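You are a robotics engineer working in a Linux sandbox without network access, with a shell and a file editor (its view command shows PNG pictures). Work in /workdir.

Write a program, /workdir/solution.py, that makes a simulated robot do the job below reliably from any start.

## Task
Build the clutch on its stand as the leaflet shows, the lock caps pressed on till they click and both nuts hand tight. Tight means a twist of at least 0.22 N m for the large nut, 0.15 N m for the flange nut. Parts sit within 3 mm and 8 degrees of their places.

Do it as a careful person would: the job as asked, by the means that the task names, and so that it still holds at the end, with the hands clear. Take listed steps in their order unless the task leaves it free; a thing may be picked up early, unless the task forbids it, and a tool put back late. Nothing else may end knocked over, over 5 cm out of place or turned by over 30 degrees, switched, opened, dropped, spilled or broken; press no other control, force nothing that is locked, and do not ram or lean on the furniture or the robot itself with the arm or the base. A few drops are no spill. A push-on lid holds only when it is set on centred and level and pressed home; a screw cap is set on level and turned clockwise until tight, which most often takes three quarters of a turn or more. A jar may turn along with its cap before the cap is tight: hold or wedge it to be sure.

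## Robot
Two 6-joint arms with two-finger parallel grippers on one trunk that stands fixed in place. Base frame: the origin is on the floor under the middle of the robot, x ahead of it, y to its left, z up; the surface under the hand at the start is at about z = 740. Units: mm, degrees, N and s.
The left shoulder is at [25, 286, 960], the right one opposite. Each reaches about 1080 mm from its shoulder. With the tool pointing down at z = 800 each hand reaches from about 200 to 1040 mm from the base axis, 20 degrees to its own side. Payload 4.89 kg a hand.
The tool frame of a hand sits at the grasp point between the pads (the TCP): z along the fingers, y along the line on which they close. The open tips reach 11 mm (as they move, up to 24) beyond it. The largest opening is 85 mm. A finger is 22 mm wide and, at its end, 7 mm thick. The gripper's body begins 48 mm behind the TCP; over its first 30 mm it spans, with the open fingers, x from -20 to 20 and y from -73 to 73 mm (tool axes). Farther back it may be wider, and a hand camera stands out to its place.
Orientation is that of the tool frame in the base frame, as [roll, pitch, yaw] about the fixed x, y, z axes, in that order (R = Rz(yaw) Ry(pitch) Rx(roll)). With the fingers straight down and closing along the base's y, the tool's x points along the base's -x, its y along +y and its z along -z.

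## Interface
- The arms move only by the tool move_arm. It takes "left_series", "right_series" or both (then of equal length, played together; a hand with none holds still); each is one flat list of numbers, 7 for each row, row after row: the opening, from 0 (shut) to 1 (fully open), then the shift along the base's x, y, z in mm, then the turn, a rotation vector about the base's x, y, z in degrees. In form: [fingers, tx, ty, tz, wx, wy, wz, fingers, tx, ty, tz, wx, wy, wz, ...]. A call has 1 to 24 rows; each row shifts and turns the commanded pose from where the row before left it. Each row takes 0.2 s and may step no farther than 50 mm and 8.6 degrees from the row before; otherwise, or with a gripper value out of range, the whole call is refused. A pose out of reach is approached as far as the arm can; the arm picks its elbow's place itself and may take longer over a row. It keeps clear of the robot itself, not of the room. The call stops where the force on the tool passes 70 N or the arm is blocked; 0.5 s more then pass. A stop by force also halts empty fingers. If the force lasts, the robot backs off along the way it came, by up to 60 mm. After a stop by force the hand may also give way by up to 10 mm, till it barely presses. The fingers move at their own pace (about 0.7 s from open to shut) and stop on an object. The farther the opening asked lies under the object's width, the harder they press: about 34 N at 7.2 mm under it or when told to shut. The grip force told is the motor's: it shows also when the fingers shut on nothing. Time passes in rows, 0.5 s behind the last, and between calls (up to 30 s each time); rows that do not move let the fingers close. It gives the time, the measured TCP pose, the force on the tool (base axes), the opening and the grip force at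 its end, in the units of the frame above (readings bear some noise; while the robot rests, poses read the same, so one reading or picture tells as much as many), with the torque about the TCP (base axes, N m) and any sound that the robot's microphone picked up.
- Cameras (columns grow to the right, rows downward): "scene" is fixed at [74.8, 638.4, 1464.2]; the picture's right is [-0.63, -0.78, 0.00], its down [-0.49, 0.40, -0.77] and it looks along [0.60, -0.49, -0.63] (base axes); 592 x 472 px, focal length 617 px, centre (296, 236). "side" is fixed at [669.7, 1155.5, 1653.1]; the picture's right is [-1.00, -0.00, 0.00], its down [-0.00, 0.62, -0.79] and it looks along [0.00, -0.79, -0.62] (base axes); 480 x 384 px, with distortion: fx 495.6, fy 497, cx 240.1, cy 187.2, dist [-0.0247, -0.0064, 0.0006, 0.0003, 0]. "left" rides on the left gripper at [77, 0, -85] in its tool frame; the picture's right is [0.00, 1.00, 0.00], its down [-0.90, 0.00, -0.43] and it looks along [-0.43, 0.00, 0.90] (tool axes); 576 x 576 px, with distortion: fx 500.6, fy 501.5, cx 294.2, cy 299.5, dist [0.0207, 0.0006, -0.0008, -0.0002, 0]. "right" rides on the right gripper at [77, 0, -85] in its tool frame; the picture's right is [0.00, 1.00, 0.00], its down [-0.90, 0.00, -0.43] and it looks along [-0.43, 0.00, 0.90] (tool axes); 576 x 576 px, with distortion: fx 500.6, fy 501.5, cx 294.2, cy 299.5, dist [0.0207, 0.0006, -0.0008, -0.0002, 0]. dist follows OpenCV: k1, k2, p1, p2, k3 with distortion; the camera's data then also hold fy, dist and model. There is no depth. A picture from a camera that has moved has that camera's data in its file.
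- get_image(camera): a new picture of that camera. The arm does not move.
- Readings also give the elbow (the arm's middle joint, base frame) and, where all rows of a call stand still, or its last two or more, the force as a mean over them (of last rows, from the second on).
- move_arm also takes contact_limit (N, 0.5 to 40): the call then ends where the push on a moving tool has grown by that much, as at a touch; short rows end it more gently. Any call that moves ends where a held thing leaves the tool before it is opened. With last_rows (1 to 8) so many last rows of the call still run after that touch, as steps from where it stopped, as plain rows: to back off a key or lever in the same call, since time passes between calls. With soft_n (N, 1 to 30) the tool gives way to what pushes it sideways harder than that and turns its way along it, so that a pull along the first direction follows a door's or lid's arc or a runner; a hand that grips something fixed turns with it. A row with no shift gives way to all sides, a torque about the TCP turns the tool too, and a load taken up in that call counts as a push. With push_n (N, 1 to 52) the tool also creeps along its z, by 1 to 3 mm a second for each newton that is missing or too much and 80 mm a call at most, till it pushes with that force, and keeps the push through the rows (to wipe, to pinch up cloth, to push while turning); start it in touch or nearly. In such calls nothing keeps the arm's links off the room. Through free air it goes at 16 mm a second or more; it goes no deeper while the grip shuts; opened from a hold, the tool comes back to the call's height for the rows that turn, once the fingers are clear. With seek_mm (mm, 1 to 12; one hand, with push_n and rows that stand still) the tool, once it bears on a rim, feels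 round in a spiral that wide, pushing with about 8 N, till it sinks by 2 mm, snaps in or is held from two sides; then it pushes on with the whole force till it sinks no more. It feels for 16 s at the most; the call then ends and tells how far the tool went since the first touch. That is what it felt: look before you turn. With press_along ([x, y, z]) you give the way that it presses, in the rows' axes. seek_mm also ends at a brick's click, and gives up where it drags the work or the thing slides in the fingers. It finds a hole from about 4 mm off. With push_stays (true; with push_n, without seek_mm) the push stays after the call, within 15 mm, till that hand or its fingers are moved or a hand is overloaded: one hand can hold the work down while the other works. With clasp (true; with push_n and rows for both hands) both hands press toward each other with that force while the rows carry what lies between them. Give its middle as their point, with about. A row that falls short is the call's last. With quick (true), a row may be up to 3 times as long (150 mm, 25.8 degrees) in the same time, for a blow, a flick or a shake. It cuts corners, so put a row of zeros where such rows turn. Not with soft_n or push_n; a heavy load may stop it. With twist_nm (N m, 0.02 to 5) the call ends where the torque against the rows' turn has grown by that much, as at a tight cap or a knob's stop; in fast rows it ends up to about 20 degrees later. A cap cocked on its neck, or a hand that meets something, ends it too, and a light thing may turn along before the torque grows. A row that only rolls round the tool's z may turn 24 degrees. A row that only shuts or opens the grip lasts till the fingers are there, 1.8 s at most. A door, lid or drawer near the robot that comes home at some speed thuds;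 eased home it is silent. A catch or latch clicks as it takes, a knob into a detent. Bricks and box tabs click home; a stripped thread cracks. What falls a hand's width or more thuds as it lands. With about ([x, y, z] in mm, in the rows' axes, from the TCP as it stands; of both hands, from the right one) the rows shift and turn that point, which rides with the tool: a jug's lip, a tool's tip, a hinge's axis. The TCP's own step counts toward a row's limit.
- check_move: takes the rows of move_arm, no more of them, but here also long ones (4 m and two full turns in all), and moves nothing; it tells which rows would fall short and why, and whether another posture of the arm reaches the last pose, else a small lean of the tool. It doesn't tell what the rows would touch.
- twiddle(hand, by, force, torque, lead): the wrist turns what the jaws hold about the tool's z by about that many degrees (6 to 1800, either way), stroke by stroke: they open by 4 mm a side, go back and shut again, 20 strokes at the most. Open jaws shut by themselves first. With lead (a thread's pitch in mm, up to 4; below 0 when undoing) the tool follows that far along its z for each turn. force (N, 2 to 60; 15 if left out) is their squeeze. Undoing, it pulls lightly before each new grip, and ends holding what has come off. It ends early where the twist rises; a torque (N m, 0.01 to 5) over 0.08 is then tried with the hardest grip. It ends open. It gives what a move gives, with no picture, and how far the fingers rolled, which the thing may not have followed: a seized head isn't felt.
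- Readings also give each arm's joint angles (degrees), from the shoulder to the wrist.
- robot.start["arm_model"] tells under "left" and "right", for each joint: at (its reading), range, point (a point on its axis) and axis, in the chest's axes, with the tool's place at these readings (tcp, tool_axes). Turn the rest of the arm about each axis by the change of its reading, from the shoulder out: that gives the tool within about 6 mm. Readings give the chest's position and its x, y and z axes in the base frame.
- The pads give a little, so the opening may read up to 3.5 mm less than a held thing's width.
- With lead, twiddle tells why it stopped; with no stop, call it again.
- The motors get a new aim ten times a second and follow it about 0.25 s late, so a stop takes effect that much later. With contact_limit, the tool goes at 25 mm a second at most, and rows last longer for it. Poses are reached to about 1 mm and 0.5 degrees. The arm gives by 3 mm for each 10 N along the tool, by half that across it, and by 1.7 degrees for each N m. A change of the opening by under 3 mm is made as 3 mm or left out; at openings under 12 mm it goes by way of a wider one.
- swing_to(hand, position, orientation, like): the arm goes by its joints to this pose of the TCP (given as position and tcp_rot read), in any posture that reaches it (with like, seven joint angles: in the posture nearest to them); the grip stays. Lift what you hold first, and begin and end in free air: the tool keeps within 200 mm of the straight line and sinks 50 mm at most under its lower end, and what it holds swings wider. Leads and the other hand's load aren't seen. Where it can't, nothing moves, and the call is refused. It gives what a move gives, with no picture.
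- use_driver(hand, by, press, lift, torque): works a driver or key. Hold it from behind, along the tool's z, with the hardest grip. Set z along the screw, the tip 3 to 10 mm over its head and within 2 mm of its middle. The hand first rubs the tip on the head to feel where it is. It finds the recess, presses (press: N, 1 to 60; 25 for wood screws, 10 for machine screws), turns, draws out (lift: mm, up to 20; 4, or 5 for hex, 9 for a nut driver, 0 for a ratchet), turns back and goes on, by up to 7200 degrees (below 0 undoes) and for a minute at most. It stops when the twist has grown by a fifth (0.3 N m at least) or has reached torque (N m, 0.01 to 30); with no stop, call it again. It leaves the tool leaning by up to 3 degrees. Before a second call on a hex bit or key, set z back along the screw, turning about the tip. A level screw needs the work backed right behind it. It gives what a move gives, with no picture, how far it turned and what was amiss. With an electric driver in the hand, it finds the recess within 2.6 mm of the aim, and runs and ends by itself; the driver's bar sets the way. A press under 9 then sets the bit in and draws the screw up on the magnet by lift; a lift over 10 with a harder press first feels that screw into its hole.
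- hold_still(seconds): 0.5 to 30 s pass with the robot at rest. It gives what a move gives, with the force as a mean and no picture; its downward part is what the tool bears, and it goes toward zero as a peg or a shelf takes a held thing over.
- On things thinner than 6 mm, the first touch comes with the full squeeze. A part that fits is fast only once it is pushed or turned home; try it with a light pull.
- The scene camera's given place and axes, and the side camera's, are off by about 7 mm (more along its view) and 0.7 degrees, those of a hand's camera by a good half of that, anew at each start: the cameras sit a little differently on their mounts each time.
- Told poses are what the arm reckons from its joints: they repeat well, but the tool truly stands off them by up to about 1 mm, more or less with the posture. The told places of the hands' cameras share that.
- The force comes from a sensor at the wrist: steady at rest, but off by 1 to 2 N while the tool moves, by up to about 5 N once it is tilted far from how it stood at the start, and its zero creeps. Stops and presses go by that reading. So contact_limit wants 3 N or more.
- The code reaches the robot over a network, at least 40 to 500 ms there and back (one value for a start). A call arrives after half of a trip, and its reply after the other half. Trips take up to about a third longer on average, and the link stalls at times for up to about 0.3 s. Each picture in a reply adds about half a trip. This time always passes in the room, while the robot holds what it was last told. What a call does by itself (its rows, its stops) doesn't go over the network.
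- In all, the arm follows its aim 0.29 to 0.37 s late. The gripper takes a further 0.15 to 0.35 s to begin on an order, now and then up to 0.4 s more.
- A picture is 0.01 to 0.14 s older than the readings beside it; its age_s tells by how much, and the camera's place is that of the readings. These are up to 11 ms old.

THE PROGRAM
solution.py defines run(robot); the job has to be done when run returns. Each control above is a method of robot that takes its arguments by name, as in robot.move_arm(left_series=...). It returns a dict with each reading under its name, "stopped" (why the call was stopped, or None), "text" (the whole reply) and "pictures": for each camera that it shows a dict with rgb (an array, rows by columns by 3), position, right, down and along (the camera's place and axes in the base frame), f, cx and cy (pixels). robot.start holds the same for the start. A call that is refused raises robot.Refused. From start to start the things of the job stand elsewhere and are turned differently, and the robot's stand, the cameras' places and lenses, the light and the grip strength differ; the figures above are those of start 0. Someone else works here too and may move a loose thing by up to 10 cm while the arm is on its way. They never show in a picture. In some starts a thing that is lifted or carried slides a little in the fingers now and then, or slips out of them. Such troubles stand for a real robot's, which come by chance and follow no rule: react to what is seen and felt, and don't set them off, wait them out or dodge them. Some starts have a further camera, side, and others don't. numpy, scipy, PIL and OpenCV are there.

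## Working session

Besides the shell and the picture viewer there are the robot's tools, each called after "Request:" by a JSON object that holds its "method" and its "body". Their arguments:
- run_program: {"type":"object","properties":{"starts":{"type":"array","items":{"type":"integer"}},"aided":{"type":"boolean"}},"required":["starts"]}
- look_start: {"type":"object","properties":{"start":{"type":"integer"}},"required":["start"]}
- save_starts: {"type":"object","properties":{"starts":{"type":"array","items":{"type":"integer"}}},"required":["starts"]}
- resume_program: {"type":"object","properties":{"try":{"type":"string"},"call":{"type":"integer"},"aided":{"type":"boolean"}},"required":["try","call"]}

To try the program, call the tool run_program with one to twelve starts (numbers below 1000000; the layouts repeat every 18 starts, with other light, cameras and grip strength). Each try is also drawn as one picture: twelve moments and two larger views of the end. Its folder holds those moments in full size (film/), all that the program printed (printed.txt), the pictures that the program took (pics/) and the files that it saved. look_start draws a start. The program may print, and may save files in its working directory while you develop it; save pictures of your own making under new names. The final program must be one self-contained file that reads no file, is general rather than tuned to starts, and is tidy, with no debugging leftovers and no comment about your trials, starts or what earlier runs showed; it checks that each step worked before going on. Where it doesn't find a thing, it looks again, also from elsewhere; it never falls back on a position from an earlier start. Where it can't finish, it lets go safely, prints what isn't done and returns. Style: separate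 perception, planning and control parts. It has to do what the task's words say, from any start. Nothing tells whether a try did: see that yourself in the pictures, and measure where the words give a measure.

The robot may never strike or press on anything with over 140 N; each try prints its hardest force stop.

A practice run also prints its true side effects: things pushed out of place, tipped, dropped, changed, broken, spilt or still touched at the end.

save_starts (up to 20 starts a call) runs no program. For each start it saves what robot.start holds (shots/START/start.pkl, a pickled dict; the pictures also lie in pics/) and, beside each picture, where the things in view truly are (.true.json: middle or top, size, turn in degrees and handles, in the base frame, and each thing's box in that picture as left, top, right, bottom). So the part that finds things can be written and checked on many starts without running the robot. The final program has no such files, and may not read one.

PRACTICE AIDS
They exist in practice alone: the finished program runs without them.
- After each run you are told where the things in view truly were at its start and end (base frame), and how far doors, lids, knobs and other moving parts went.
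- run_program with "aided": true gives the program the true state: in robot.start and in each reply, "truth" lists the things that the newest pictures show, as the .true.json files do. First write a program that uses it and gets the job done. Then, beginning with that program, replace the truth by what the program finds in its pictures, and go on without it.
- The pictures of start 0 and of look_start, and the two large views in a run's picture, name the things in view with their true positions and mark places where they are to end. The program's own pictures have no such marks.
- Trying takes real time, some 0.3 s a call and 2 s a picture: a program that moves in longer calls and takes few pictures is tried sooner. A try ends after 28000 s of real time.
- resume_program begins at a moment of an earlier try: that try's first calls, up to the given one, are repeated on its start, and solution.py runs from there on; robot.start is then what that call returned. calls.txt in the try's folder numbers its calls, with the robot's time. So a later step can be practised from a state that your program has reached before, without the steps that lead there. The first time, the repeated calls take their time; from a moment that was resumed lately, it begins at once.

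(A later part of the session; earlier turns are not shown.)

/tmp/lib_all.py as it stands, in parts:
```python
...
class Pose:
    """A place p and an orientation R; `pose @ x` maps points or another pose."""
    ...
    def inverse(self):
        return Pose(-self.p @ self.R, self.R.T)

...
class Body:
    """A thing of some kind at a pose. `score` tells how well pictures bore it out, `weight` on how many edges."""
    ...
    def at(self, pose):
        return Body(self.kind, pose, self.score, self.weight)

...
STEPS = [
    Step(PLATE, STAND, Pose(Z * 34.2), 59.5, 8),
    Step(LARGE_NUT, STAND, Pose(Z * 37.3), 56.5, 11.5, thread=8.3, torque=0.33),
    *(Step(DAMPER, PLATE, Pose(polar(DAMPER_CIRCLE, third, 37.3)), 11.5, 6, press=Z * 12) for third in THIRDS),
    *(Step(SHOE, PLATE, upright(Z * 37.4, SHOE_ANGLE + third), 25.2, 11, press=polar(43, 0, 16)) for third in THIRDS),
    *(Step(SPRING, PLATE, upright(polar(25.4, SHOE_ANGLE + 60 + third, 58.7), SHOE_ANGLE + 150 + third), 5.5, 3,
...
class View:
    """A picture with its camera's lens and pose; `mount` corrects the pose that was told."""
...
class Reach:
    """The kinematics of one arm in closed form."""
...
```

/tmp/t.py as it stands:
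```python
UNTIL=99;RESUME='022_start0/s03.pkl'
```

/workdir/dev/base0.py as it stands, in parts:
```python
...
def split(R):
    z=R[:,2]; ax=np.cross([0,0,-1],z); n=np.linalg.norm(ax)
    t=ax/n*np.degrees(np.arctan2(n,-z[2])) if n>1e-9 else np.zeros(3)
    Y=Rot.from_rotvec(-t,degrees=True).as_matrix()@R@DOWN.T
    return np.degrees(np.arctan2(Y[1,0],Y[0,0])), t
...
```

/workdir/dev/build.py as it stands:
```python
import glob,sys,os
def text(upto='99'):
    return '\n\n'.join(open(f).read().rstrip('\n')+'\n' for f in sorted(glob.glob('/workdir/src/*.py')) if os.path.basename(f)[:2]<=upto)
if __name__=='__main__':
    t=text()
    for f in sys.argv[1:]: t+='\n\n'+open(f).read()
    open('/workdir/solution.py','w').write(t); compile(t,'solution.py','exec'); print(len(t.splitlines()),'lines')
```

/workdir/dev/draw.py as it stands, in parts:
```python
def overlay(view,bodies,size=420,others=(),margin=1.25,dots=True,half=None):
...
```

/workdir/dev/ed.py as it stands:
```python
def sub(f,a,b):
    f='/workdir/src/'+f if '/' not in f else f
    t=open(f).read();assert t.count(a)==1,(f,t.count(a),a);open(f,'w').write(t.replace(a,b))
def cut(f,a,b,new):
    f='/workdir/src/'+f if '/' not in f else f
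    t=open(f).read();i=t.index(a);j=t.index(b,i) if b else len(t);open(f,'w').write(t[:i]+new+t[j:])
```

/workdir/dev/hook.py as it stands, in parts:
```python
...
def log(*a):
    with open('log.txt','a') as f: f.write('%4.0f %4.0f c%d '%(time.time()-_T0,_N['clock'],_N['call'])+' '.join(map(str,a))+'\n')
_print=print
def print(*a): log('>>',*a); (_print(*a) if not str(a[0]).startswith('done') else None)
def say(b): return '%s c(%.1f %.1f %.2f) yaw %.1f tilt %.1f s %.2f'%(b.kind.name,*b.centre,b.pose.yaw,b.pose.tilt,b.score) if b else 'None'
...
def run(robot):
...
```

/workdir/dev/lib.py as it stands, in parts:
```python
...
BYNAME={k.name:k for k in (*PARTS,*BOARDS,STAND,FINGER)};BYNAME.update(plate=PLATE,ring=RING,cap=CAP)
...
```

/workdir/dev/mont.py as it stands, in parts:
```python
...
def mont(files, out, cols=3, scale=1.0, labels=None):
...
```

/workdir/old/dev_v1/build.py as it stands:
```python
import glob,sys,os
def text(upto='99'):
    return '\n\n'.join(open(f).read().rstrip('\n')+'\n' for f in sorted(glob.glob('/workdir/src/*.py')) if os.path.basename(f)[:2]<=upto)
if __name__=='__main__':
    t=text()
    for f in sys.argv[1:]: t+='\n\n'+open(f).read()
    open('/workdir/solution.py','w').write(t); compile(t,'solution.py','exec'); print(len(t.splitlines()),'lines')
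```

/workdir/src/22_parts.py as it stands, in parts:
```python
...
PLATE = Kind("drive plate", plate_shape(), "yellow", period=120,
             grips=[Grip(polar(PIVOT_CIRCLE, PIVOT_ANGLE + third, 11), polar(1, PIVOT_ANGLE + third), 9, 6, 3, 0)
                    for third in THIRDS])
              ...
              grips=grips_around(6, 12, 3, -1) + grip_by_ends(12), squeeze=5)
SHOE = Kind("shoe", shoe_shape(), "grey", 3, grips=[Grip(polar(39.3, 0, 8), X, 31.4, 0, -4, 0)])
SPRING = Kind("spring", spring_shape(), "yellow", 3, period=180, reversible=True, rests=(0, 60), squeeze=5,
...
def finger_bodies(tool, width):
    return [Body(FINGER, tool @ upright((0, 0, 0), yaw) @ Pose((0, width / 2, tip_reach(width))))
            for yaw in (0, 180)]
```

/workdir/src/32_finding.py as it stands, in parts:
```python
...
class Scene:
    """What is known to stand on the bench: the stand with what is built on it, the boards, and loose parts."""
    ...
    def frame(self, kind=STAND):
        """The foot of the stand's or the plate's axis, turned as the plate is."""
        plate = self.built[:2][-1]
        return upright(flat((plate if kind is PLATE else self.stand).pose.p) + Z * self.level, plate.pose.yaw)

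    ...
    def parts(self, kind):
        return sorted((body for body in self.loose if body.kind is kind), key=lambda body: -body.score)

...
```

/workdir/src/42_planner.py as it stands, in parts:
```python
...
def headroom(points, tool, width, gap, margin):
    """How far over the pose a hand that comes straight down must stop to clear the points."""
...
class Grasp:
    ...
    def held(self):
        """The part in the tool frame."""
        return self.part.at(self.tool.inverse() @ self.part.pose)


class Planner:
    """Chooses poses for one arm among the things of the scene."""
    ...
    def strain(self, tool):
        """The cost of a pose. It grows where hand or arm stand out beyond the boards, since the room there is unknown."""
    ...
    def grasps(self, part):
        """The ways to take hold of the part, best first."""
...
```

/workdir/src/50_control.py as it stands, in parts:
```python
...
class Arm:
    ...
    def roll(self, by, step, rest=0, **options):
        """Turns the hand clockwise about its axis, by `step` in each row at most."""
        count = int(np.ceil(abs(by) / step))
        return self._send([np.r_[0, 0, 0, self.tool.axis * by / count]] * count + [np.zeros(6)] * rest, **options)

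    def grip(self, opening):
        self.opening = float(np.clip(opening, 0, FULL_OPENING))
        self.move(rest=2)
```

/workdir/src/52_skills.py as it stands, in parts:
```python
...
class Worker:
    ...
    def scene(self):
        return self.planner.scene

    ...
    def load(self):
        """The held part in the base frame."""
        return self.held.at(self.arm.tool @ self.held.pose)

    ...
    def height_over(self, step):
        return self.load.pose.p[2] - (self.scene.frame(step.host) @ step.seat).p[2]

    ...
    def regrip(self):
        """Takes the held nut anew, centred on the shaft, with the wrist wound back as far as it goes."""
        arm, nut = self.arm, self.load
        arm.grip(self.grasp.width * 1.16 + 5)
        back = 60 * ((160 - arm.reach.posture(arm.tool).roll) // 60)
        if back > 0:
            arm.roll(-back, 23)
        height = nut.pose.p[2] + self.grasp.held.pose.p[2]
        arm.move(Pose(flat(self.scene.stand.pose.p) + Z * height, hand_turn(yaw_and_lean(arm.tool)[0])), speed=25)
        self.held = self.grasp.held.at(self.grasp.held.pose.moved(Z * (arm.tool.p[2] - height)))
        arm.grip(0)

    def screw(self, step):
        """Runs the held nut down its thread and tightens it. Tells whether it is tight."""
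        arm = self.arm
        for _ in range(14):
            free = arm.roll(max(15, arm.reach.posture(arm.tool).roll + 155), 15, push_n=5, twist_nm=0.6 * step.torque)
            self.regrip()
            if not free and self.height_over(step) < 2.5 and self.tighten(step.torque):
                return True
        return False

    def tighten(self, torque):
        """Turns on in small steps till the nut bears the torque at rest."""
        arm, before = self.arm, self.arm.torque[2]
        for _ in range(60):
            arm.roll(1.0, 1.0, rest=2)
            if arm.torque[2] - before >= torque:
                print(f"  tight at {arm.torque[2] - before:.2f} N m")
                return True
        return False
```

```bash
cd /workdir; cat dev/lib.py dev/draw.py dev/ed.py; cat src/32_finding.py
```

```text
import sys,pickle,time,glob,os
sys.path.insert(0,'/workdir/dev')
import build
_t=build.text(); open('/tmp/lib_all.py','w').write(_t); exec(compile(_t,'/tmp/lib_all.py','exec'))
from mont import mont
from truth import things
np.set_printoptions(precision=2,suppress=True,linewidth=200)
exec(open('/workdir/dev/draw.py').read())
def old_view(e,mount=Pose()):
    p=e['pic'];r=e['read'];s=e['side']
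    C=Rotation.from_matrix(np.stack([p['right'],p['down'],p['along']],1)).as_matrix()
    tool=Pose(r[s+'_position'],Rotation.from_euler('xyz',r[s+'_tcp_rot'],degrees=True).as_matrix())
    v=View(p,Pose(p['position'],C),mount,finger_bodies(tool,r[s+'_grip_width']));v.tool=tool;v.e=e
    return v
KIND={'clutch stand':STAND,'drive plate':PLATE,'clutch drum':DRUM,'retaining ring':RING,'brass spacer':SPACER,'thick washer':WASHER,'clutch shoe':SHOE,'rubber damper':DAMPER,'clutch spring':SPRING,'large nut':LARGE_NUT,'flange nut':FLANGE_NUT,'lock cap':CAP}
BYNAME={k.name:k for k in (*PARTS,*BOARDS,STAND,FINGER)};BYNAME.update(plate=PLATE,ring=RING,cap=CAP)
_P0=pickle.load(open('/workdir/shots/0/start.pkl','rb'))['pictures']['left']
def kept(f):
    d=pickle.load(open(f,'rb'));v=View({**_P0,'rgb':d['rgb']},Pose(*d['pose']),Pose(),[Body(FINGER,Pose(*x)) for x in d['fingers']])
    B=lambda L:[Body(BYNAME[k],Pose(p,R)) for k,p,R in L]
    return v,B(d['bodies']),B(d['others'])
import json
from PIL import Image
def pic_view(f,mount=Pose(),width=None,rig=None):
    p=json.load(open(f[:-4]+'.json'));p['rgb']=np.array(Image.open(f).convert('RGB'));t=told_pose(p)
    return View(p,t,mount,finger_bodies(t@rig.inverse(),width) if rig else ())
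def overlay(view,bodies,size=420,others=(),margin=1.25,dots=True,half=None):
    b=bodies[0]; c=view.project(b.centre); h=half or max(12,b.shape.radius*view.scale(b.centre)*margin); k=size/(2*h)
    M=np.array([[k,0,size/2-k*c[0]],[0,k,size/2-k*c[1]]])
    im=cv2.warpAffine(view.rgb[:,:,::-1],M,(size,size),flags=cv2.INTER_CUBIC)
    if dots:
      for b in bodies:
        o=Outline(view,b,[x for x in others if x is not b])
        if len(o.points)==0: continue
        px,_=o.drawn(b.pose);_,off,cl=o.match(b.pose,2.0)
        for q,d,c_ in zip(px@M[:,:2].T+M[:,2],off,cl):
            cv2.circle(im,(int(q[0]*8),int(q[1]*8)),8,(0,255,0) if abs(d)<1 and c_>.4 else (255,0,255),-1,cv2.LINE_AA,3)
    return im
def whole(view,bodies):
    im=view.rgb[:,:,::-1].copy()
    for b in bodies:
        o=Outline(view,b)
        if len(o.points)==0: continue
        for q in o.drawn(b.pose)[0]: im[int(round(q[1])),int(round(q[0]))]=(255,0,255)
        c=view.project(b.centre);cv2.putText(im,'%s %.2f'%(b.kind.name,b.score),(int(c[0])+8,int(c[1])-8),0,.4,(255,255,255))
    return im
def say(b): return '%s c(%.2f %.2f %.2f) yaw %.1f tilt %.1f s %.2f'%(b.kind.name,*b.centre,b.pose.yaw,b.pose.tilt,b.score)
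def edge_report(b,views,reach=2.5,others=()):
    rows=[]
    for v in views:
        o=Outline(v,b,others)
        if len(o.points)<3: continue
        n,w=o.planes(b.pose,reach);m=dot(n,b.pose@o.points-v.pose.p);nl=n@b.pose.R
        out=np.cross(o.tangents,Z);vert=abs(o.tangents[:,2])>.9;out[vert]=unit(flat(o.points[vert]))
        rows.append(np.c_[np.round(dot(o.points,out),1),np.where(vert,-1,np.round(o.points[:,2],1)),dot(nl,out),nl[:,2],m,w/o.weights])
    A=np.vstack(rows)
    for k in np.unique(A[:,:2],axis=0):
        a=A[(A[:,:2]==k).all(1)]
        if len(a)<25: continue
        x=least_squares(lambda x:np.r_[(a[:,2:4]@x+a[:,4])*np.sqrt(a[:,5]),x*.1],[0,0],loss='cauchy',f_scale=.5)
        print('   r %.1f z %.1f -> r %.2f z %.2f  n %d clar %.2f med %.2f'%(*k,*(k+x.x),len(a),a[:,5].mean(),np.median(abs(a[:,2:4]@x.x+a[:,4]))))
def sub(f,a,b):
    f='/workdir/src/'+f if '/' not in f else f
    t=open(f).read();assert t.count(a)==1,(f,t.count(a),a);open(f,'w').write(t.replace(a,b))
def cut(f,a,b,new):
    f='/workdir/src/'+f if '/' not in f else f
    t=open(f).read();i=t.index(a);j=t.index(b,i) if b else len(t);open(f,'w').write(t[:i]+new+t[j:])
# ======================================================================================
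# Perception: finding the stand, the boards and the parts
# ======================================================================================

FAINT, SURE = 0.38, 0.55    # scores from which a body is kept in mind, and from which it is trusted


def best(bodies):
    return max(bodies, key=lambda body: body.evidence)


def overhead(view, level):
    """Points 1 mm apart on a level under the view, as rows and columns, and their pixels."""
    height, width = view.rgb.shape[:2]
    middle = view.on_level(view.middle, level)
    corners = np.clip(view.on_level([(0, 0), (width, 0), (0, height), (width, height)], level), middle - 350, middle + 350)
    low, high = np.floor(corners.min(0)), np.floor(corners.max(0))
    points = grid(low, high, 1.0, level).reshape(int(high[0] - low[0]), -1, 3)
    return points, view.project(points)


@cache
def spot_filter(kind):
    """Gives about 1 on a lone patch with the footprint of the kind, however that is turned."""
    shape = kind.shape
    radius = length(flat(shape.skin - shape.centre)).max()
    size = int(1.15 * radius + 5)
    circles = shape.centre + polar(np.arange(2 * size)[:, None], np.arange(0, 360, 5))
    cover = np.isfinite(shape.span(circles)[1]).mean(1)
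    distance = np.hypot(*np.mgrid[-size:size + 1, -size:size + 1])
    inner, outer = cover[np.round(distance).astype(int)], (distance > radius + 1.5) & (distance <= size)
    return np.float32((inner - outer * inner.sum() / outer.sum()) / (inner ** 2).sum())


class Patches:
    """What a view shows, from above, once the known bodies are painted out."""

    def __init__(self, view, level, known):
        self.view = view
        self.points, self.pixels = overhead(view, level)
        self.open = np.pad(np.ones(np.array(view.rgb.shape[:2]) - 2, np.uint8), 1)
        self.masks = {colour: mask * self.open for colour, mask in view.colours.items()}
        for body in [*view.fingers, *known]:
            self.paint_out(body)

    def paint_out(self, body):
        cover, radius = np.zeros_like(self.open), int(2 * self.view.scale(body.centre)) + 1
        for u, v in np.unique(np.int32(self.view.project(body.skin)), axis=0):
            cv2.circle(cover, (int(u), int(v)), radius, 1, -1)
        for colour, mask in self.masks.items():
            if body.kind.colour in (colour, "") or (body.kind in (PLATE, STAND) and colour == "grey"):
                mask[cover > 0] = 0

    def spots(self, kind):
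        """Places that look like the kind, each with a measure of that."""
        mask = np.float32(sample(self.masks[kind.colour], self.pixels, cv2.INTER_NEAREST))
        likeness = cv2.GaussianBlur(cv2.filter2D(mask, -1, spot_filter(kind), borderType=cv2.BORDER_CONSTANT), (0, 0), 1)
        peaks = (likeness > 0.3) & (likeness == ndimage.maximum_filter(likeness, int(kind.shape.radius) + 3))
        return zip(likeness[peaks], self.points[peaks])


def ways_to_lie(kind, rest):
    """The orientations in which the kind looks different when it lies in one of its rests."""
    period = kind.period if rest % 180 == 0 else 180 if kind.reversible and rest == 90 else 360
    step = np.clip(400 / kind.shape.radius, 7.5, 15 if kind.period else 30)
    return [turn(Z * yaw) @ turn(X * rest) for yaw in np.arange(0, max(period, 1), step)]


def find_stand(view, level):
    """The stand, if the view shows it."""
    spots = sorted(Patches(view, level + 20, []).spots(STAND), key=lambda spot: -spot[0])
    for _, point in spots[:3]:
        guess = slide(Body(STAND, Pose(point - 20 * Z)), view, 30)
        stand = fit(guess, [view], belief=Belief(guess.pose, (20, 20, 10), (1, 1, 1)), reaches=(12, 8, 5, 3, 2, 1.5))
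        if stand.score > FAINT:
            return stand.at(Pose(stand.pose.p))
    return None


def fit_level(body, views, others=(), spread=(10, 3), reaches=(12, 8, 5, 3, 2, 1.5)):
    """Fits a body that stands on the bench; `spread` is the doubt of its place and yaw."""
    belief = Belief(body.pose, (spread[0], spread[0], 0.01), (0.003, 0.003, spread[1]))
    return fit(body, views, others, belief, reaches)


def fit_in_hand(body, view, tool):
    """Fits a held part. One view cannot tell the distance or tilt of a small one, so these are kept unless it has slid."""
    large = body.shape.radius > 30
    kept = Belief(body.pose, (1.5, 0.3, 1 if large else 0.01), (2, 2, 2) if large else (0.01, 0.01, 2), tool.R)
    seen = fit(body, [view], belief=kept, reaches=(10, 6, 4, 2.5, 1.5) if large else (4, 2.5, 1.5))
    return seen if seen.score > 0.3 else body


def find_board(view, level):
    """The rough pose of the largest board in the view."""
    points, pixels = overhead(view, level + 9)
    wood = sample(np.pad(view.colours["wood"][1:-1, 1:-1], 1), pixels, cv2.INTER_NEAREST)
    labels, count = ndimage.label(cv2.morphologyEx(wood, cv2.MORPH_OPEN, np.ones((9, 9))))
    if not count:
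        return None
    patch = points[labels == 1 + np.argmax(np.bincount(labels.ravel())[1:])]
    middle = flat(patch.min(0) + patch.max(0)) / 2 + Z * level
    guess = max((slide(Body(BOARDS[0], upright(middle, yaw)), view, 50) for yaw in np.arange(-30, 31, 1.5)),
                key=lambda body: body.score)
    board = fit_level(guess, [view])
    return board if board.score > 0.25 else None


class Scene:
    """What is known to stand on the bench: the stand with what is built on it, the boards, and loose parts."""

    def __init__(self, stand):
        self.level = stand.pose.p[2]
        self.built, self.boards, self.loose = [stand], [], []
        self.refuted = []   # parts that a close look did not bear out
        self.lost = []      # parts where they were last known

    @property
    def stand(self):
        return self.built[0]

    def frame(self, kind=STAND):
        """The foot of the stand's or the plate's axis, turned as the plate is."""
        plate = self.built[:2][-1]
        return upright(flat((plate if kind is PLATE else self.stand).pose.p) + Z * self.level, plate.pose.yaw)

    def bodies(self, without=None):
        return [body for body in self.built + self.boards + self.loose if body is not without]

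    def parts(self, kind):
        return sorted((body for body in self.loose if body.kind is kind), key=lambda body: -body.score)

    def trusted(self):
        return [body for body in self.loose if body.score > SURE]

    def wanting(self, kind):
        return sum(body.kind is kind for body in self.built + self.trusted()) < kind.count

    def forget(self, *bodies):
        self.loose = [body for body in self.loose if body not in bodies]

    @property
    def area(self):
        """The outline of the boards and the stand: there is bench under it and nothing foreign in it."""
        return hull(np.vstack([self.stand.skin] + [board.pose @ BOARD_CORNERS for board in self.boards]))

    def ground(self, points, loose=()):
        """The height of the bench, a board, the clutch or one of the loose parts under each point."""
        tops = [body.pose.p[2] + 0.2 + body.shape.span(body.pose.local(points))[1]
                for body in [*self.built, *self.boards, *loose]]
        return np.maximum(np.max(tops, 0), self.level)

    def landing(self, view, point, height):
        """Where the line of sight to the point comes down to a height over the ground."""
        levels = self.level + height + np.arange(90, -1, -1.0)
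        line = view.pose.p + np.outer((levels - view.pose.p[2]) / (point - view.pose.p)[2], point - view.pose.p)
        ground = np.median(self.ground(line[:, None] + polar(6, np.arange(0, 360, 45))), 1)
        return line[np.argmax(levels - height <= ground + 0.5)]

    def settled(self, body):
        """The body as it would come to rest if it were lowered on to the ground."""
        arms, gaps = body.skin - body.centre, body.skin[:, 2] - self.ground(body.skin)
        rest = linprog([0, 0, 1], -np.c_[arms[:, :2], np.ones(len(arms))], gaps, bounds=[(-0.5, 0.5)] * 2 + [(None, None)])
        return body.at(body.pose.turned(swing(Z, Z - flat(rest.x)), body.centre).moved(Z * rest.x[2]))

    def recognise(self, kind, centre, views, hints=()):
        """The best pose of a part whose middle is about at centre; the first view shows it best."""
        span, firsts, guesses = 3 + 0.25 * kind.shape.radius, [], []
        for rest in kind.rests:
            slid = [slide(centred(kind, centre, R), views[0], span) for R in ways_to_lie(kind, rest)]
            first, *second = sorted(slid, key=lambda body: -body.score)[:2]
            firsts.append(first)
            guesses += [first, *second]
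            if rest % 180:
                guesses.append(first.at(first.pose.turned(Z * 180, first.centre)))
            else:
                guesses.append(slide(self.settled(first), views[0], span))
        others = [other for other in self.built + self.boards + self.trusted()
                  if other.near(guesses[0], 60) and not (other in self.loose and other.clashes(guesses[0]))]
        reaches = [reach for reach in (11, 8, 6, 4, 2.5, 1.5) if reach < 5 * views[0].scale(centre)]

        def fitted(guess, shift, twist, reaches=reaches[-4:]):
            body = fit(guess, views, others, Belief(guess.pose, shift, twist), reaches).tidied()
            core = body.pose @ body.shape.core + 1.5 * Z
            body.score *= 1 - np.any([core[:, 2] < self.level] + [other.contains(core) for other in others], 0).mean()
            return body

        found = best([fitted(guess, (8, 8, 4), (10, 10, 10), reaches) for guess in guesses]
                     + [fitted(guess, (8, 8, 0.1), (0.05, 0.05, 10), reaches) for guess in firsts]
                     + [fitted(hint, (2, 2, 2), (5, 5, 5)) for hint in hints])
        axis = max((Z, -Z, unit(flat(found.pose.axis))), key=lambda axis: axis @ found.pose.axis)
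        level = fitted(found.at(found.pose.turned(swing(found.pose.axis, axis), found.centre)), (2, 2, 2), (0.003, 0.003, 5))
        return level if level.score > found.score - 0.02 else found

    def track_clutch(self, views, others=()):
        """Follows the clutch if it has moved a little."""
        frame = self.frame()
        group = Group([body.at(frame.inverse() @ body.pose) for body in self.built])
        spread = (4, 3 if len(self.built) > 1 else 0.003)
        seen = fit_level(Body(Kind("clutch", group), frame), views, others, spread, (10, 6, 4, 2.5, 1.5))
        if seen.score > FAINT:
            change = upright(flat(seen.pose.p) + Z * self.level, seen.pose.yaw) @ frame.inverse()
            self.built = [body.at(change @ body.pose) for body in self.built]

    def refit_plate(self, views):
        """Measures the plate anew, which may have turned along with its nut."""
        plate = self.built.pop()
        seen = self.recognise(PLATE, plate.centre, views, [plate])
        self.built.append(seen if seen.score > FAINT else plate)

    def review(self, views):
        """Measures the boards and the loose parts that the views show anew, and forgets parts that are gone."""
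        for k, board in enumerate(self.boards):
            seen = fit_level(board, views, self.loose, (0.3, 0.1), (4, 2.5, 1.5))
            self.boards[k] = seen if seen.score > FAINT else board
        for body in sorted(self.loose, key=lambda body: -body.shape.radius):
            others, core = self.bodies(body), body.pose @ body.shape.core[:60]
            clear = [view for view in views if view.shows(core, [b for b in others if b.near(body, 30)], 15).mean() > 0.8]
            if clear:
                belief = Belief(body.pose, (3, 3, 1.5), (5, 5, 5)) if clear[1:] else Belief(body.pose, (3, 3, 0.01), (0.01, 0.01, 5))
                seen = fit(body, clear, others, belief, (9, 6, 4, 2.5, 1.5))
                self.forget(body)
                self.loose += [seen] if seen.score > FAINT else []

    def search(self, views, kinds=PARTS):
        """Looks in the views for the parts that are not accounted for."""
        kinds = [kind for kind in kinds if self.wanting(kind)]
        maps = [Patches(view, self.level + 15, self.built + self.trusted()) for view in views if kinds]
        area = self.area
        for kind in kinds:
            height = np.ptp(kind.shape.box[:, 2]) / 2
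            spots = [(likeness + min(0, inside(area, [point])[0] + 40) / 150, point, patches.view)
                     for patches in maps for likeness, point in patches.spots(kind)]
            spots += [(0.5, board.pose @ (x, y, 9 + top + height), view) for board in self.boards for view in views
                      for owner, x, y, (_, top), *_ in PEGS[board.kind.name] if owner is kind and kind.count == 1]
            tried, found = [], []
            for likeness, point, view in sorted(spots, key=lambda spot: -spot[0]):
                enough = sum(body.score > SURE for body in found + self.parts(kind)) >= kind.count
                if likeness < 0.1 or len(tried) >= (kind.count if enough else 4 * kind.count) + 2:
                    break
                centre = self.landing(view, point, height)
                if view.shows(centre[None])[0] and all(length(centre - p) > 0.6 * kind.shape.radius for p in tried):
                    tried.append(centre)
                    seeing = [view] + [v for v in views if v is not view and v.shows(centre[None])[0]]
                    found.append(self.recognise(kind, centre, seeing))
                    found[-1].score *= min(1.0, 0.8 + 0.5 * likeness)
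            for body in sorted(found, key=lambda body: -body.score):
                if self.admit(body) and body.score > SURE and kind.shape.radius > 20:
                    for patches in maps:
                        patches.paint_out(body)

    def admit(self, body):
        """Takes a body in, unless a close look has refuted it, or better ones claim its place or make up its count."""
        rivals = [other for other in self.loose if other.clashes(body)]
        room = body.kind.count - 1 - sum(member.kind is body.kind for member in self.built)
        rivals += [other for other in self.parts(body.kind) if other not in rivals][room:]
        refuted = any(other.kind is body.kind and length(other.centre - body.centre) < 5 for other in self.refuted)
        if body.score > max([FAINT] + [other.score for other in rivals]) and not refuted \
                and not any(member.clashes(body) for member in self.built):
            self.forget(*rivals)
            self.loose.append(body)
        return body in self.loose
```

```bash
cd /workdir/dev; cat >> lib.py <<'E'
def _B(t): return Body(BYNAME[t[0]],Pose(t[1],t[2]),t[3])
def rundir(r): return glob.glob('/workdir/runs/%03d_*'%r)[0]
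def mkscene(L):
    sc=Scene(_B(L[0][0]));sc.built,sc.boards,sc.loose=[[_B(t) for t in l] for l in L];return sc
def reach_of(r,side):
    s=int(rundir(r).split('start')[1]);f='/workdir/shots/%d/start.pkl'
    st=pickle.load(open(f%s if os.path.exists(f%s) else f%(s%18),'rb'))
    return Reach(st['arm_model'][side],Pose(st['chest position'],np.array(st['chest axes']).T))
def state(r,k):
    S=pickle.load(open(rundir(r)+'/s%02d.pkl'%k,'rb'));return mkscene(S['scene']),S
def V(r,n):
    d=pickle.load(open(rundir(r)+'/v%03d.pkl'%n,'rb'));tool=Pose(*d['tool'])
    v=View({**_P0,'rgb':cv2.imdecode(d['jpg'],1)},Pose(*d['pose']),Pose(),finger_bodies(tool,d['width']),d['mat'])
    v.focal,v.middle,v.distortion=d['lens'];v.tool=tool;v.d=d;v.n=n;v.scene=d['scene'] and mkscene(d['scene'])
    v.load=d['held'] and _B(d['held']).at(tool@_B(d['held']).pose)
    return v
def RES(r,n):
    t=pickle.load(open(rundir(r)+'/r%03d.pkl'%n,'rb'));return [V(r,k) for k in t[0]],_B(t[1]),t
E
cat > t1.py <<'E'
from lib import *
sc,S=state(23,7);step=STEPS[7]
P=Planner(reach_of(23,'right'),sc)
seat=sc.frame(step.host)@step.seat
print(sc.frame(PLATE).p,sc.frame().p)
g=P.grasps(sc.parts(SHOE)[0])
for gr in g[:6]:
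  tool=seat@gr.held.pose.inverse()
  print(gr.cost,gr.held.centre,gr.held.pose.tilt,P.strain(tool),[(b.kind.name,round(headroom(b.skin,tool,gr.width,4,1.2),1)) for b in sc.built])
v=V(23,266);v2=V(23,221)
mont([overlay(v,[v.load]+v.scene.built,576,half=288,dots=False),overlay(v2,[v2.load]+v2.scene.built,576,half=288,dots=False)],'/tmp/a.png') if 0 else cv2.imwrite('/tmp/a.png',np.hstack([v.rgb,v2.rgb])[:,:,::-1])
E
OMP_NUM_THREADS=1 python3 t1.py; cat mont.py
```

```text
[686.99  -1.99 739.87] [687.53  -1.75 739.87]
0.6255912751348003 [-0.34 -3.79 18.36] 169.81520971870398 0.4327049375434614 [('stand', np.float64(10.9)), ('drive plate', np.float64(-6.2)), ('large nut', np.float64(3.4)), ('damper', np.float64(-30.5)), ('damper', np.float64(-100.0)), ('damper', np.float64(-100.0)), ('shoe', np.float64(-42.2)), ('shoe', np.float64(-65.8))]
0.7038134120538482 [ 0.11 -3.8  18.46] 174.81520971870395 0.4241127881161882 [('stand', np.float64(11.2)), ('drive plate', np.float64(-7.3)), ('large nut', np.float64(2.3)), ('damper', np.float64(-32.6)), ('damper', np.float64(-100.0)), ('damper', np.float64(-100.0)), ('shoe', np.float64(-80.0)), ('shoe', np.float64(-94.6))]
0.7142442005384592 [-0.78 -3.79 18.24] 164.81520971870398 0.44036593529005796 [('stand', np.float64(10.4)), ('drive plate', np.float64(-5.1)), ('large nut', np.float64(4.9)), ('damper', np.float64(-28.4)), ('damper', np.float64(-100.0)), ('damper', np.float64(-100.0)), ('shoe', np.float64(-35.6)), ('shoe', np.float64(-63.0))]
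3.279623733281494 [ 0.78  3.79 18.24] 164.81520971870398 0.7596340647099421 [('stand', np.float64(10.4)), ('drive plate', np.float64(-5.1)), ('large nut', np.float64(4.9)), ('damper', np.float64(-28.4)), ('damper', np.float64(-100.0)), ('damper', np.float64(-100.0)), ('shoe', np.float64(-35.6)), ('shoe', np.float64(-63.0))]
3.3914945760847566 [ 0.34  3.79 18.36] 169.81520971870398 0.7672950624565386 [('stand', np.float64(10.9)), ('drive plate', np.float64(-6.2)), ('large nut', np.float64(3.4)), ('damper', np.float64(-30.5)), ('damper', np.float64(-100.0)), ('damper', np.float64(-100.0)), ('shoe', np.float64(-42.2)), ('shoe', np.float64(-65.8))]
3.6590340513711244 [-0.11  3.8  18.46] 174.81520971870395 0.7758872118838119 [('stand', np.float64(11.2)), ('drive plate', np.float64(-7.3)), ('large nut', np.float64(2.3)), ('damper', np.float64(-32.6)), ('damper', np.float64(-100.0)), ('damper', np.float64(-100.0)), ('shoe', np.float64(-90.0)), ('shoe', np.float64(-87.4))]
import sys, cv2, numpy as np
def mont(files, out, cols=3, scale=1.0, labels=None):
    ims=[cv2.imread(f) if isinstance(f,str) else f for f in files]
    ims=[cv2.resize(i,None,fx=scale,fy=scale,interpolation=cv2.INTER_AREA if scale<1 else cv2.INTER_CUBIC) for i in ims]
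    h=max(i.shape[0] for i in ims); w=max(i.shape[1] for i in ims)
    rows=(len(ims)+cols-1)//cols
    M=np.zeros((rows*h,cols*w,3),np.uint8)
    for k,i in enumerate(ims):
        r,c=divmod(k,cols); M[r*h:r*h+i.shape[0],c*w:c*w+i.shape[1]]=i
        lab=labels[k] if labels else (files[k][-28:] if isinstance(files[k],str) else str(k))
        cv2.putText(M,lab,(c*w+3,r*h+12),0,0.4,(0,0,0),3);cv2.putText(M,lab,(c*w+3,r*h+12),0,0.4,(0,255,255),1)
    cv2.imwrite(out,M)
if __name__=='__main__':
    mont(sys.argv[4:],sys.argv[1],int(sys.argv[2]),float(sys.argv[3]))
```

View /tmp/a.png

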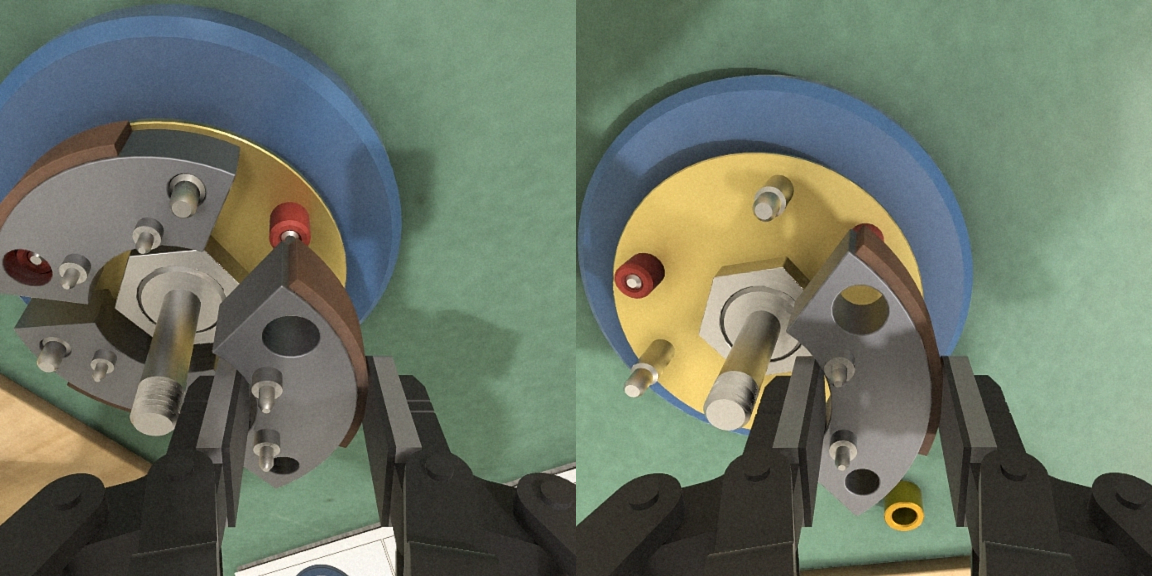

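```bash
cd /workdir/dev; cat > /tmp/e.py <<'E'
from ed import *
sub('22_parts.py','X, 31.4, 0, -4, 0)','X, 31.4, -2.5, -4, 0)')
sub('52_skills.py','''        """Takes the held nut anew, centred on the shaft, with the wrist wound back as far as it goes."""''','''        """Takes the held nut anew, centred on the shaft, with the wrist wound back. Returns the free hand's torque."""''')
sub('52_skills.py','''(arm.tool.p[2] - height)))
        arm.grip(0)
''','''(arm.tool.p[2] - height)))
        unloaded = arm.torque[2]
        arm.grip(0)
        return unloaded
''')
sub('52_skills.py','''            self.regrip()
            if not free and self.height_over(step) < 2.5 and self.tighten(step.torque):''','''            unloaded = self.regrip()
            if not free and self.height_over(step) < 2.5 and self.tighten(step.torque, unloaded):''')
cut('52_skills.py','    def tighten',None,'''    def tighten(self, torque, unloaded):
        """Turns on in small steps till the nut bears the torque at rest."""
        arm = self.arm
        for _ in range(40):
            arm.roll(0.5, 0.5, rest=2)
            if arm.torque[2] - unloaded >= torque:
                print(f"  tight at {arm.torque[2] - unloaded:.2f} N m")
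                return True
        return False
''')
sub('/workdir/dev/hook.py',"def print(*a): log('>>',*a); (_print(*a) if not str(a[0]).startswith('done') else None)",'''class _Abort(BaseException): pass
def print(*a):
    log('>>',*a);s=str(a[0])
    if s.startswith('done'): _N['bad']=0;return
    _print(*a);_N['bad']=_N.get('bad',0)+1
    if _N['bad']>PATIENCE: raise _Abort()
PATIENCE=3''')
sub('/workdir/dev/hook.py',"    j.run()","    try: j.run()\n    except _Abort: _print('aborted')\n    log('END',time.strftime('%H:%M:%S'))")
E
PYTHONPATH=. python3 /tmp/e.py; echo "" > /tmp/t.py; python3 build.py hook.py /tmp/t.py
```

```text
2103 lines
```

Request:
{"method": "run_program", "body": {"starts": [3,7,14], "aided": true}}

```text
start 3: the program ran to its end; ended at 1357 s after 623 calls; force stops 0; side effects: none; picture: runs/024_start3/film.png
truly, at the start (base frame, mm): clutch stand middle [789.0, -57.0, 787.0], turned -149.0 degrees; drive plate middle [785.0, 146.0, 777.0], turned -89.0 degrees; clutch drum middle [781.0, 290.0, 771.0], turned -89.0 degrees; retaining ring middle [568.0, 331.0, 753.0], turned -2.0 degrees; brass spacer middle [678.0, 110.0, 756.0], turned -89.0 degrees; thick washer middle [602.0, 174.0, 761.0], turned -89.0 degrees; clutch shoe middle [533.0, -401.0, 759.0], turned 164.0 degrees; rubber damper middle [606.0, -247.0, 755.0], turned -57.0 degrees; clutch spring middle [761.0, -290.0, 753.0], turned 0.0 degrees; clutch shoe middle [781.0, -392.0, 762.0], turned -63.0 degrees; rubber damper middle [831.0, -332.0, 755.0], turned -67.0 degrees; clutch spring middle [590.0, -304.0, 753.0], turned 45.0 degrees; clutch shoe middle [754.0, -530.0, 761.0], turned 17.0 degrees; rubber damper middle [823.0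, -480.0, 755.0], turned 16.0 degrees; clutch spring middle [682.0, -509.0, 753.0], turned 172.0 degrees; large nut middle [684.0, 304.0, 754.0], turned 11.0 degrees
truly, at the end (base frame, mm): clutch stand middle [789.0, -57.0, 787.0], turned -149.0 degrees; drive plate middle [789.0, -56.0, 788.0], turned -104.0 degrees; clutch drum middle [789.0, -57.0, 798.0], turned -112.0 degrees; retaining ring middle [789.0, -57.0, 799.0], turned -104.0 degrees; brass spacer middle [789.0, -57.0, 795.0], turned -98.0 degrees; thick washer middle [789.0, -56.0, 822.0], turned -116.0 degrees; clutch shoe middle [754.0, -63.0, 790.0], turned -171.0 degrees; clutch spring middle [814.0, -53.0, 799.0], turned -81.0 degrees; clutch shoe middle [812.0, -83.0, 790.0], turned -52.0 degrees; clutch spring middle [780.0, -80.0, 799.0], turned 157.0 degrees; clutch shoe middle [801.0, -23.0, 790.0], turned 68.0 degrees; clutch spring middle [773.0, -36.0, 799.0], turned -142.0 degrees; large nut middle [789.0, -57.0, 782.0], turned 148.0 degrees; flange nut middle [789.0, -57.0, 830.0], turned 100.0 degrees; lock cap middle [788.0, -100.0, 801.0], turned 121.0 degrees; shoe parts board middle [700.0, -380.0, 751.0], turned -90.0 degrees
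  tight at 0.44 N m
  tight at 0.24 N m
the clutch is built

start 7: the program ran to its end; ended at 1261 s after 634 calls; force stops 0; side effects: none; picture: runs/024_start7/film.png
truly, at the start (base frame, mm): clutch stand middle [797.0, 25.0, 787.0], turned 46.0 degrees; drive plate middle [858.0, 240.0, 777.0], turned -92.0 degrees; clutch drum middle [941.0, 388.0, 771.0], turned -4.0 degrees; retaining ring middle [743.0, 465.0, 753.0], turned -49.0 degrees; brass spacer middle [750.0, 210.0, 756.0], turned -92.0 degrees; thick washer middle [678.0, 277.0, 761.0], turned -92.0 degrees; clutch shoe middle [863.0, -160.0, 762.0], turned 139.0 degrees; rubber damper middle [636.0, -258.0, 746.0], turned -111.0 degrees; clutch spring middle [692.0, -422.0, 744.0], turned 1.0 degrees; clutch shoe middle [873.0, -273.0, 762.0], turned -145.0 degrees; rubber damper middle [682.0, -219.0, 755.0], turned -1.0 degrees; clutch spring middle [726.0, -250.0, 753.0], turned -109.0 degrees; clutch shoe middle [869.0, -355.0, 762.0], turned 92.0 degrees; rubber damper middle [912.0, -438.0, 746.0], turned 23.0 degrees; clutch spring middle [777.0, -408.0, 753.0], turned 113.0 degrees; large nut middle [738.0, 343.0, 754.0], turned 109.0 degrees
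truly, at the end (base frame, mm): clutch stand middle [796.0, 24.0, 787.0], turned 46.0 degrees; drive plate middle [796.0, 24.0, 788.0], turned -106.0 degrees; clutch drum middle [797.0, 24.0, 798.0], turned -53.0 degrees; retaining ring middle [796.0, 25.0, 799.0], turned -106.0 degrees; brass spacer middle [796.0, 24.0, 795.0], turned -115.0 degrees; thick washer middle [797.0, 24.0, 822.0], turned -115.0 degrees; clutch shoe middle [810.0, 58.0, 790.0], turned 67.0 degrees; clutch shoe middle [819.0, -3.0, 790.0], turned -53.0 degrees; clutch spring middle [781.0, 45.0, 799.0], turned -141.0 degrees; clutch shoe middle [762.0, 19.0, 790.0], turned -173.0 degrees; clutch spring middle [787.0, 1.0, 799.0], turned 157.0 degrees; large nut middle [796.0, 24.0, 782.0], turned -150.0 degrees; flange nut middle [796.0, 24.0, 830.0], turned -83.0 degrees; lock cap middle [794.0, -19.0, 801.0], turned -90.0 degrees
  tight at 0.47 N m
  the damper is not where it was
  tight at 0.24 N m
the clutch is built

start 14: the program ran to its end; ended at 3112 s after 1170 calls; force stops 0; side effects: none; picture: runs/024_start14/film.png
truly, at the start (base frame, mm): clutch stand middle [808.0, -6.0, 787.0], turned -175.0 degrees; drive plate middle [780.0, 218.0, 777.0], turned -92.0 degrees; clutch drum middle [838.0, 375.0, 771.0], turned 145.0 degrees; retaining ring middle [637.0, 430.0, 754.0], turned -69.0 degrees; brass spacer middle [732.0, 107.0, 747.0], turned -64.0 degrees; thick washer middle [599.0, 256.0, 761.0], turned -92.0 degrees; clutch shoe middle [789.0, -148.0, 762.0], turned 55.0 degrees; rubber damper middle [597.0, -174.0, 755.0], turned -59.0 degrees; clutch spring middle [661.0, -390.0, 753.0], turned 94.0 degrees; clutch shoe middle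 [818.0, -230.0, 762.0], turned 100.0 degrees; rubber damper middle [779.0, -284.0, 755.0], turned 135.0 degrees; clutch spring middle [663.0, -303.0, 753.0], turned 132.0 degrees; clutch shoe middle [770.0, -351.0, 762.0], turned 118.0 degrees; rubber damper middle [791.0, -430.0, 746.0], turned -22.0 degrees; clutch spring middle [562.0, -418.0, 753.0], turned -19.0 degrees; large nut middle [634.0, 276.0, 754.0], turned -4.0 degrees
truly, at the end (base frame, mm): clutch stand middle [809.0, -6.0, 787.0], turned -175.0 degrees; drive plate middle [809.0, -5.0, 788.0], turned -116.0 degrees; clutch drum middle [809.0, -6.0, 798.0], turned 117.0 degrees; retaining ring middle [808.0, -5.0, 799.0], turned -116.0 degrees; brass spacer middle [809.0, -5.0, 795.0], turned -88.0 degrees; thick washer middle [809.0, -5.0, 822.0], turned -122.0 degrees; clutch shoe middle [826.0, -37.0, 790.0], turned -64.0 degrees; clutch spring middle [834.0, -7.0, 799.0], turned 87.0 degrees; clutch shoe middle [828.0, 25.0, 790.0], turned 56.0 degrees; clutch spring middle [797.0, 18.0, 799.0], turned -153.0 degrees; clutch shoe middle [773.0, -5.0, 790.0], turned 177.0 degrees; clutch spring middle [795.0, -27.0, 799.0], turned 147.0 degrees; large nut middle [809.0, -6.0, 782.0], turned 73.0 degrees; flange nut middle [809.0, -6.0, 830.0], turned -34.0 degrees; shoe parts board middle [700.0, -280.0, 751.0], turned -90.0 degrees; drum parts board middle [700.0, 292.0, 754.0], turned -92.0 degrees
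  tight at 0.53 N m
  laying the shoe down anew
  the shoe has slipped from the fingers
  the fingers did not close on the spring
  the retaining ring has slipped from the fingers
  the lock cap has slipped from the fingers
  tight at 0.26 N m
the clutch is built
```

```bash
cd /workdir; tail -qn1 runs/02[456]*/log.txt
```

```text
4942 3112 c1170 END 06:19:45
2779 1357 c623 END 05:43:42
2565 1261 c634 END 05:40:09
```

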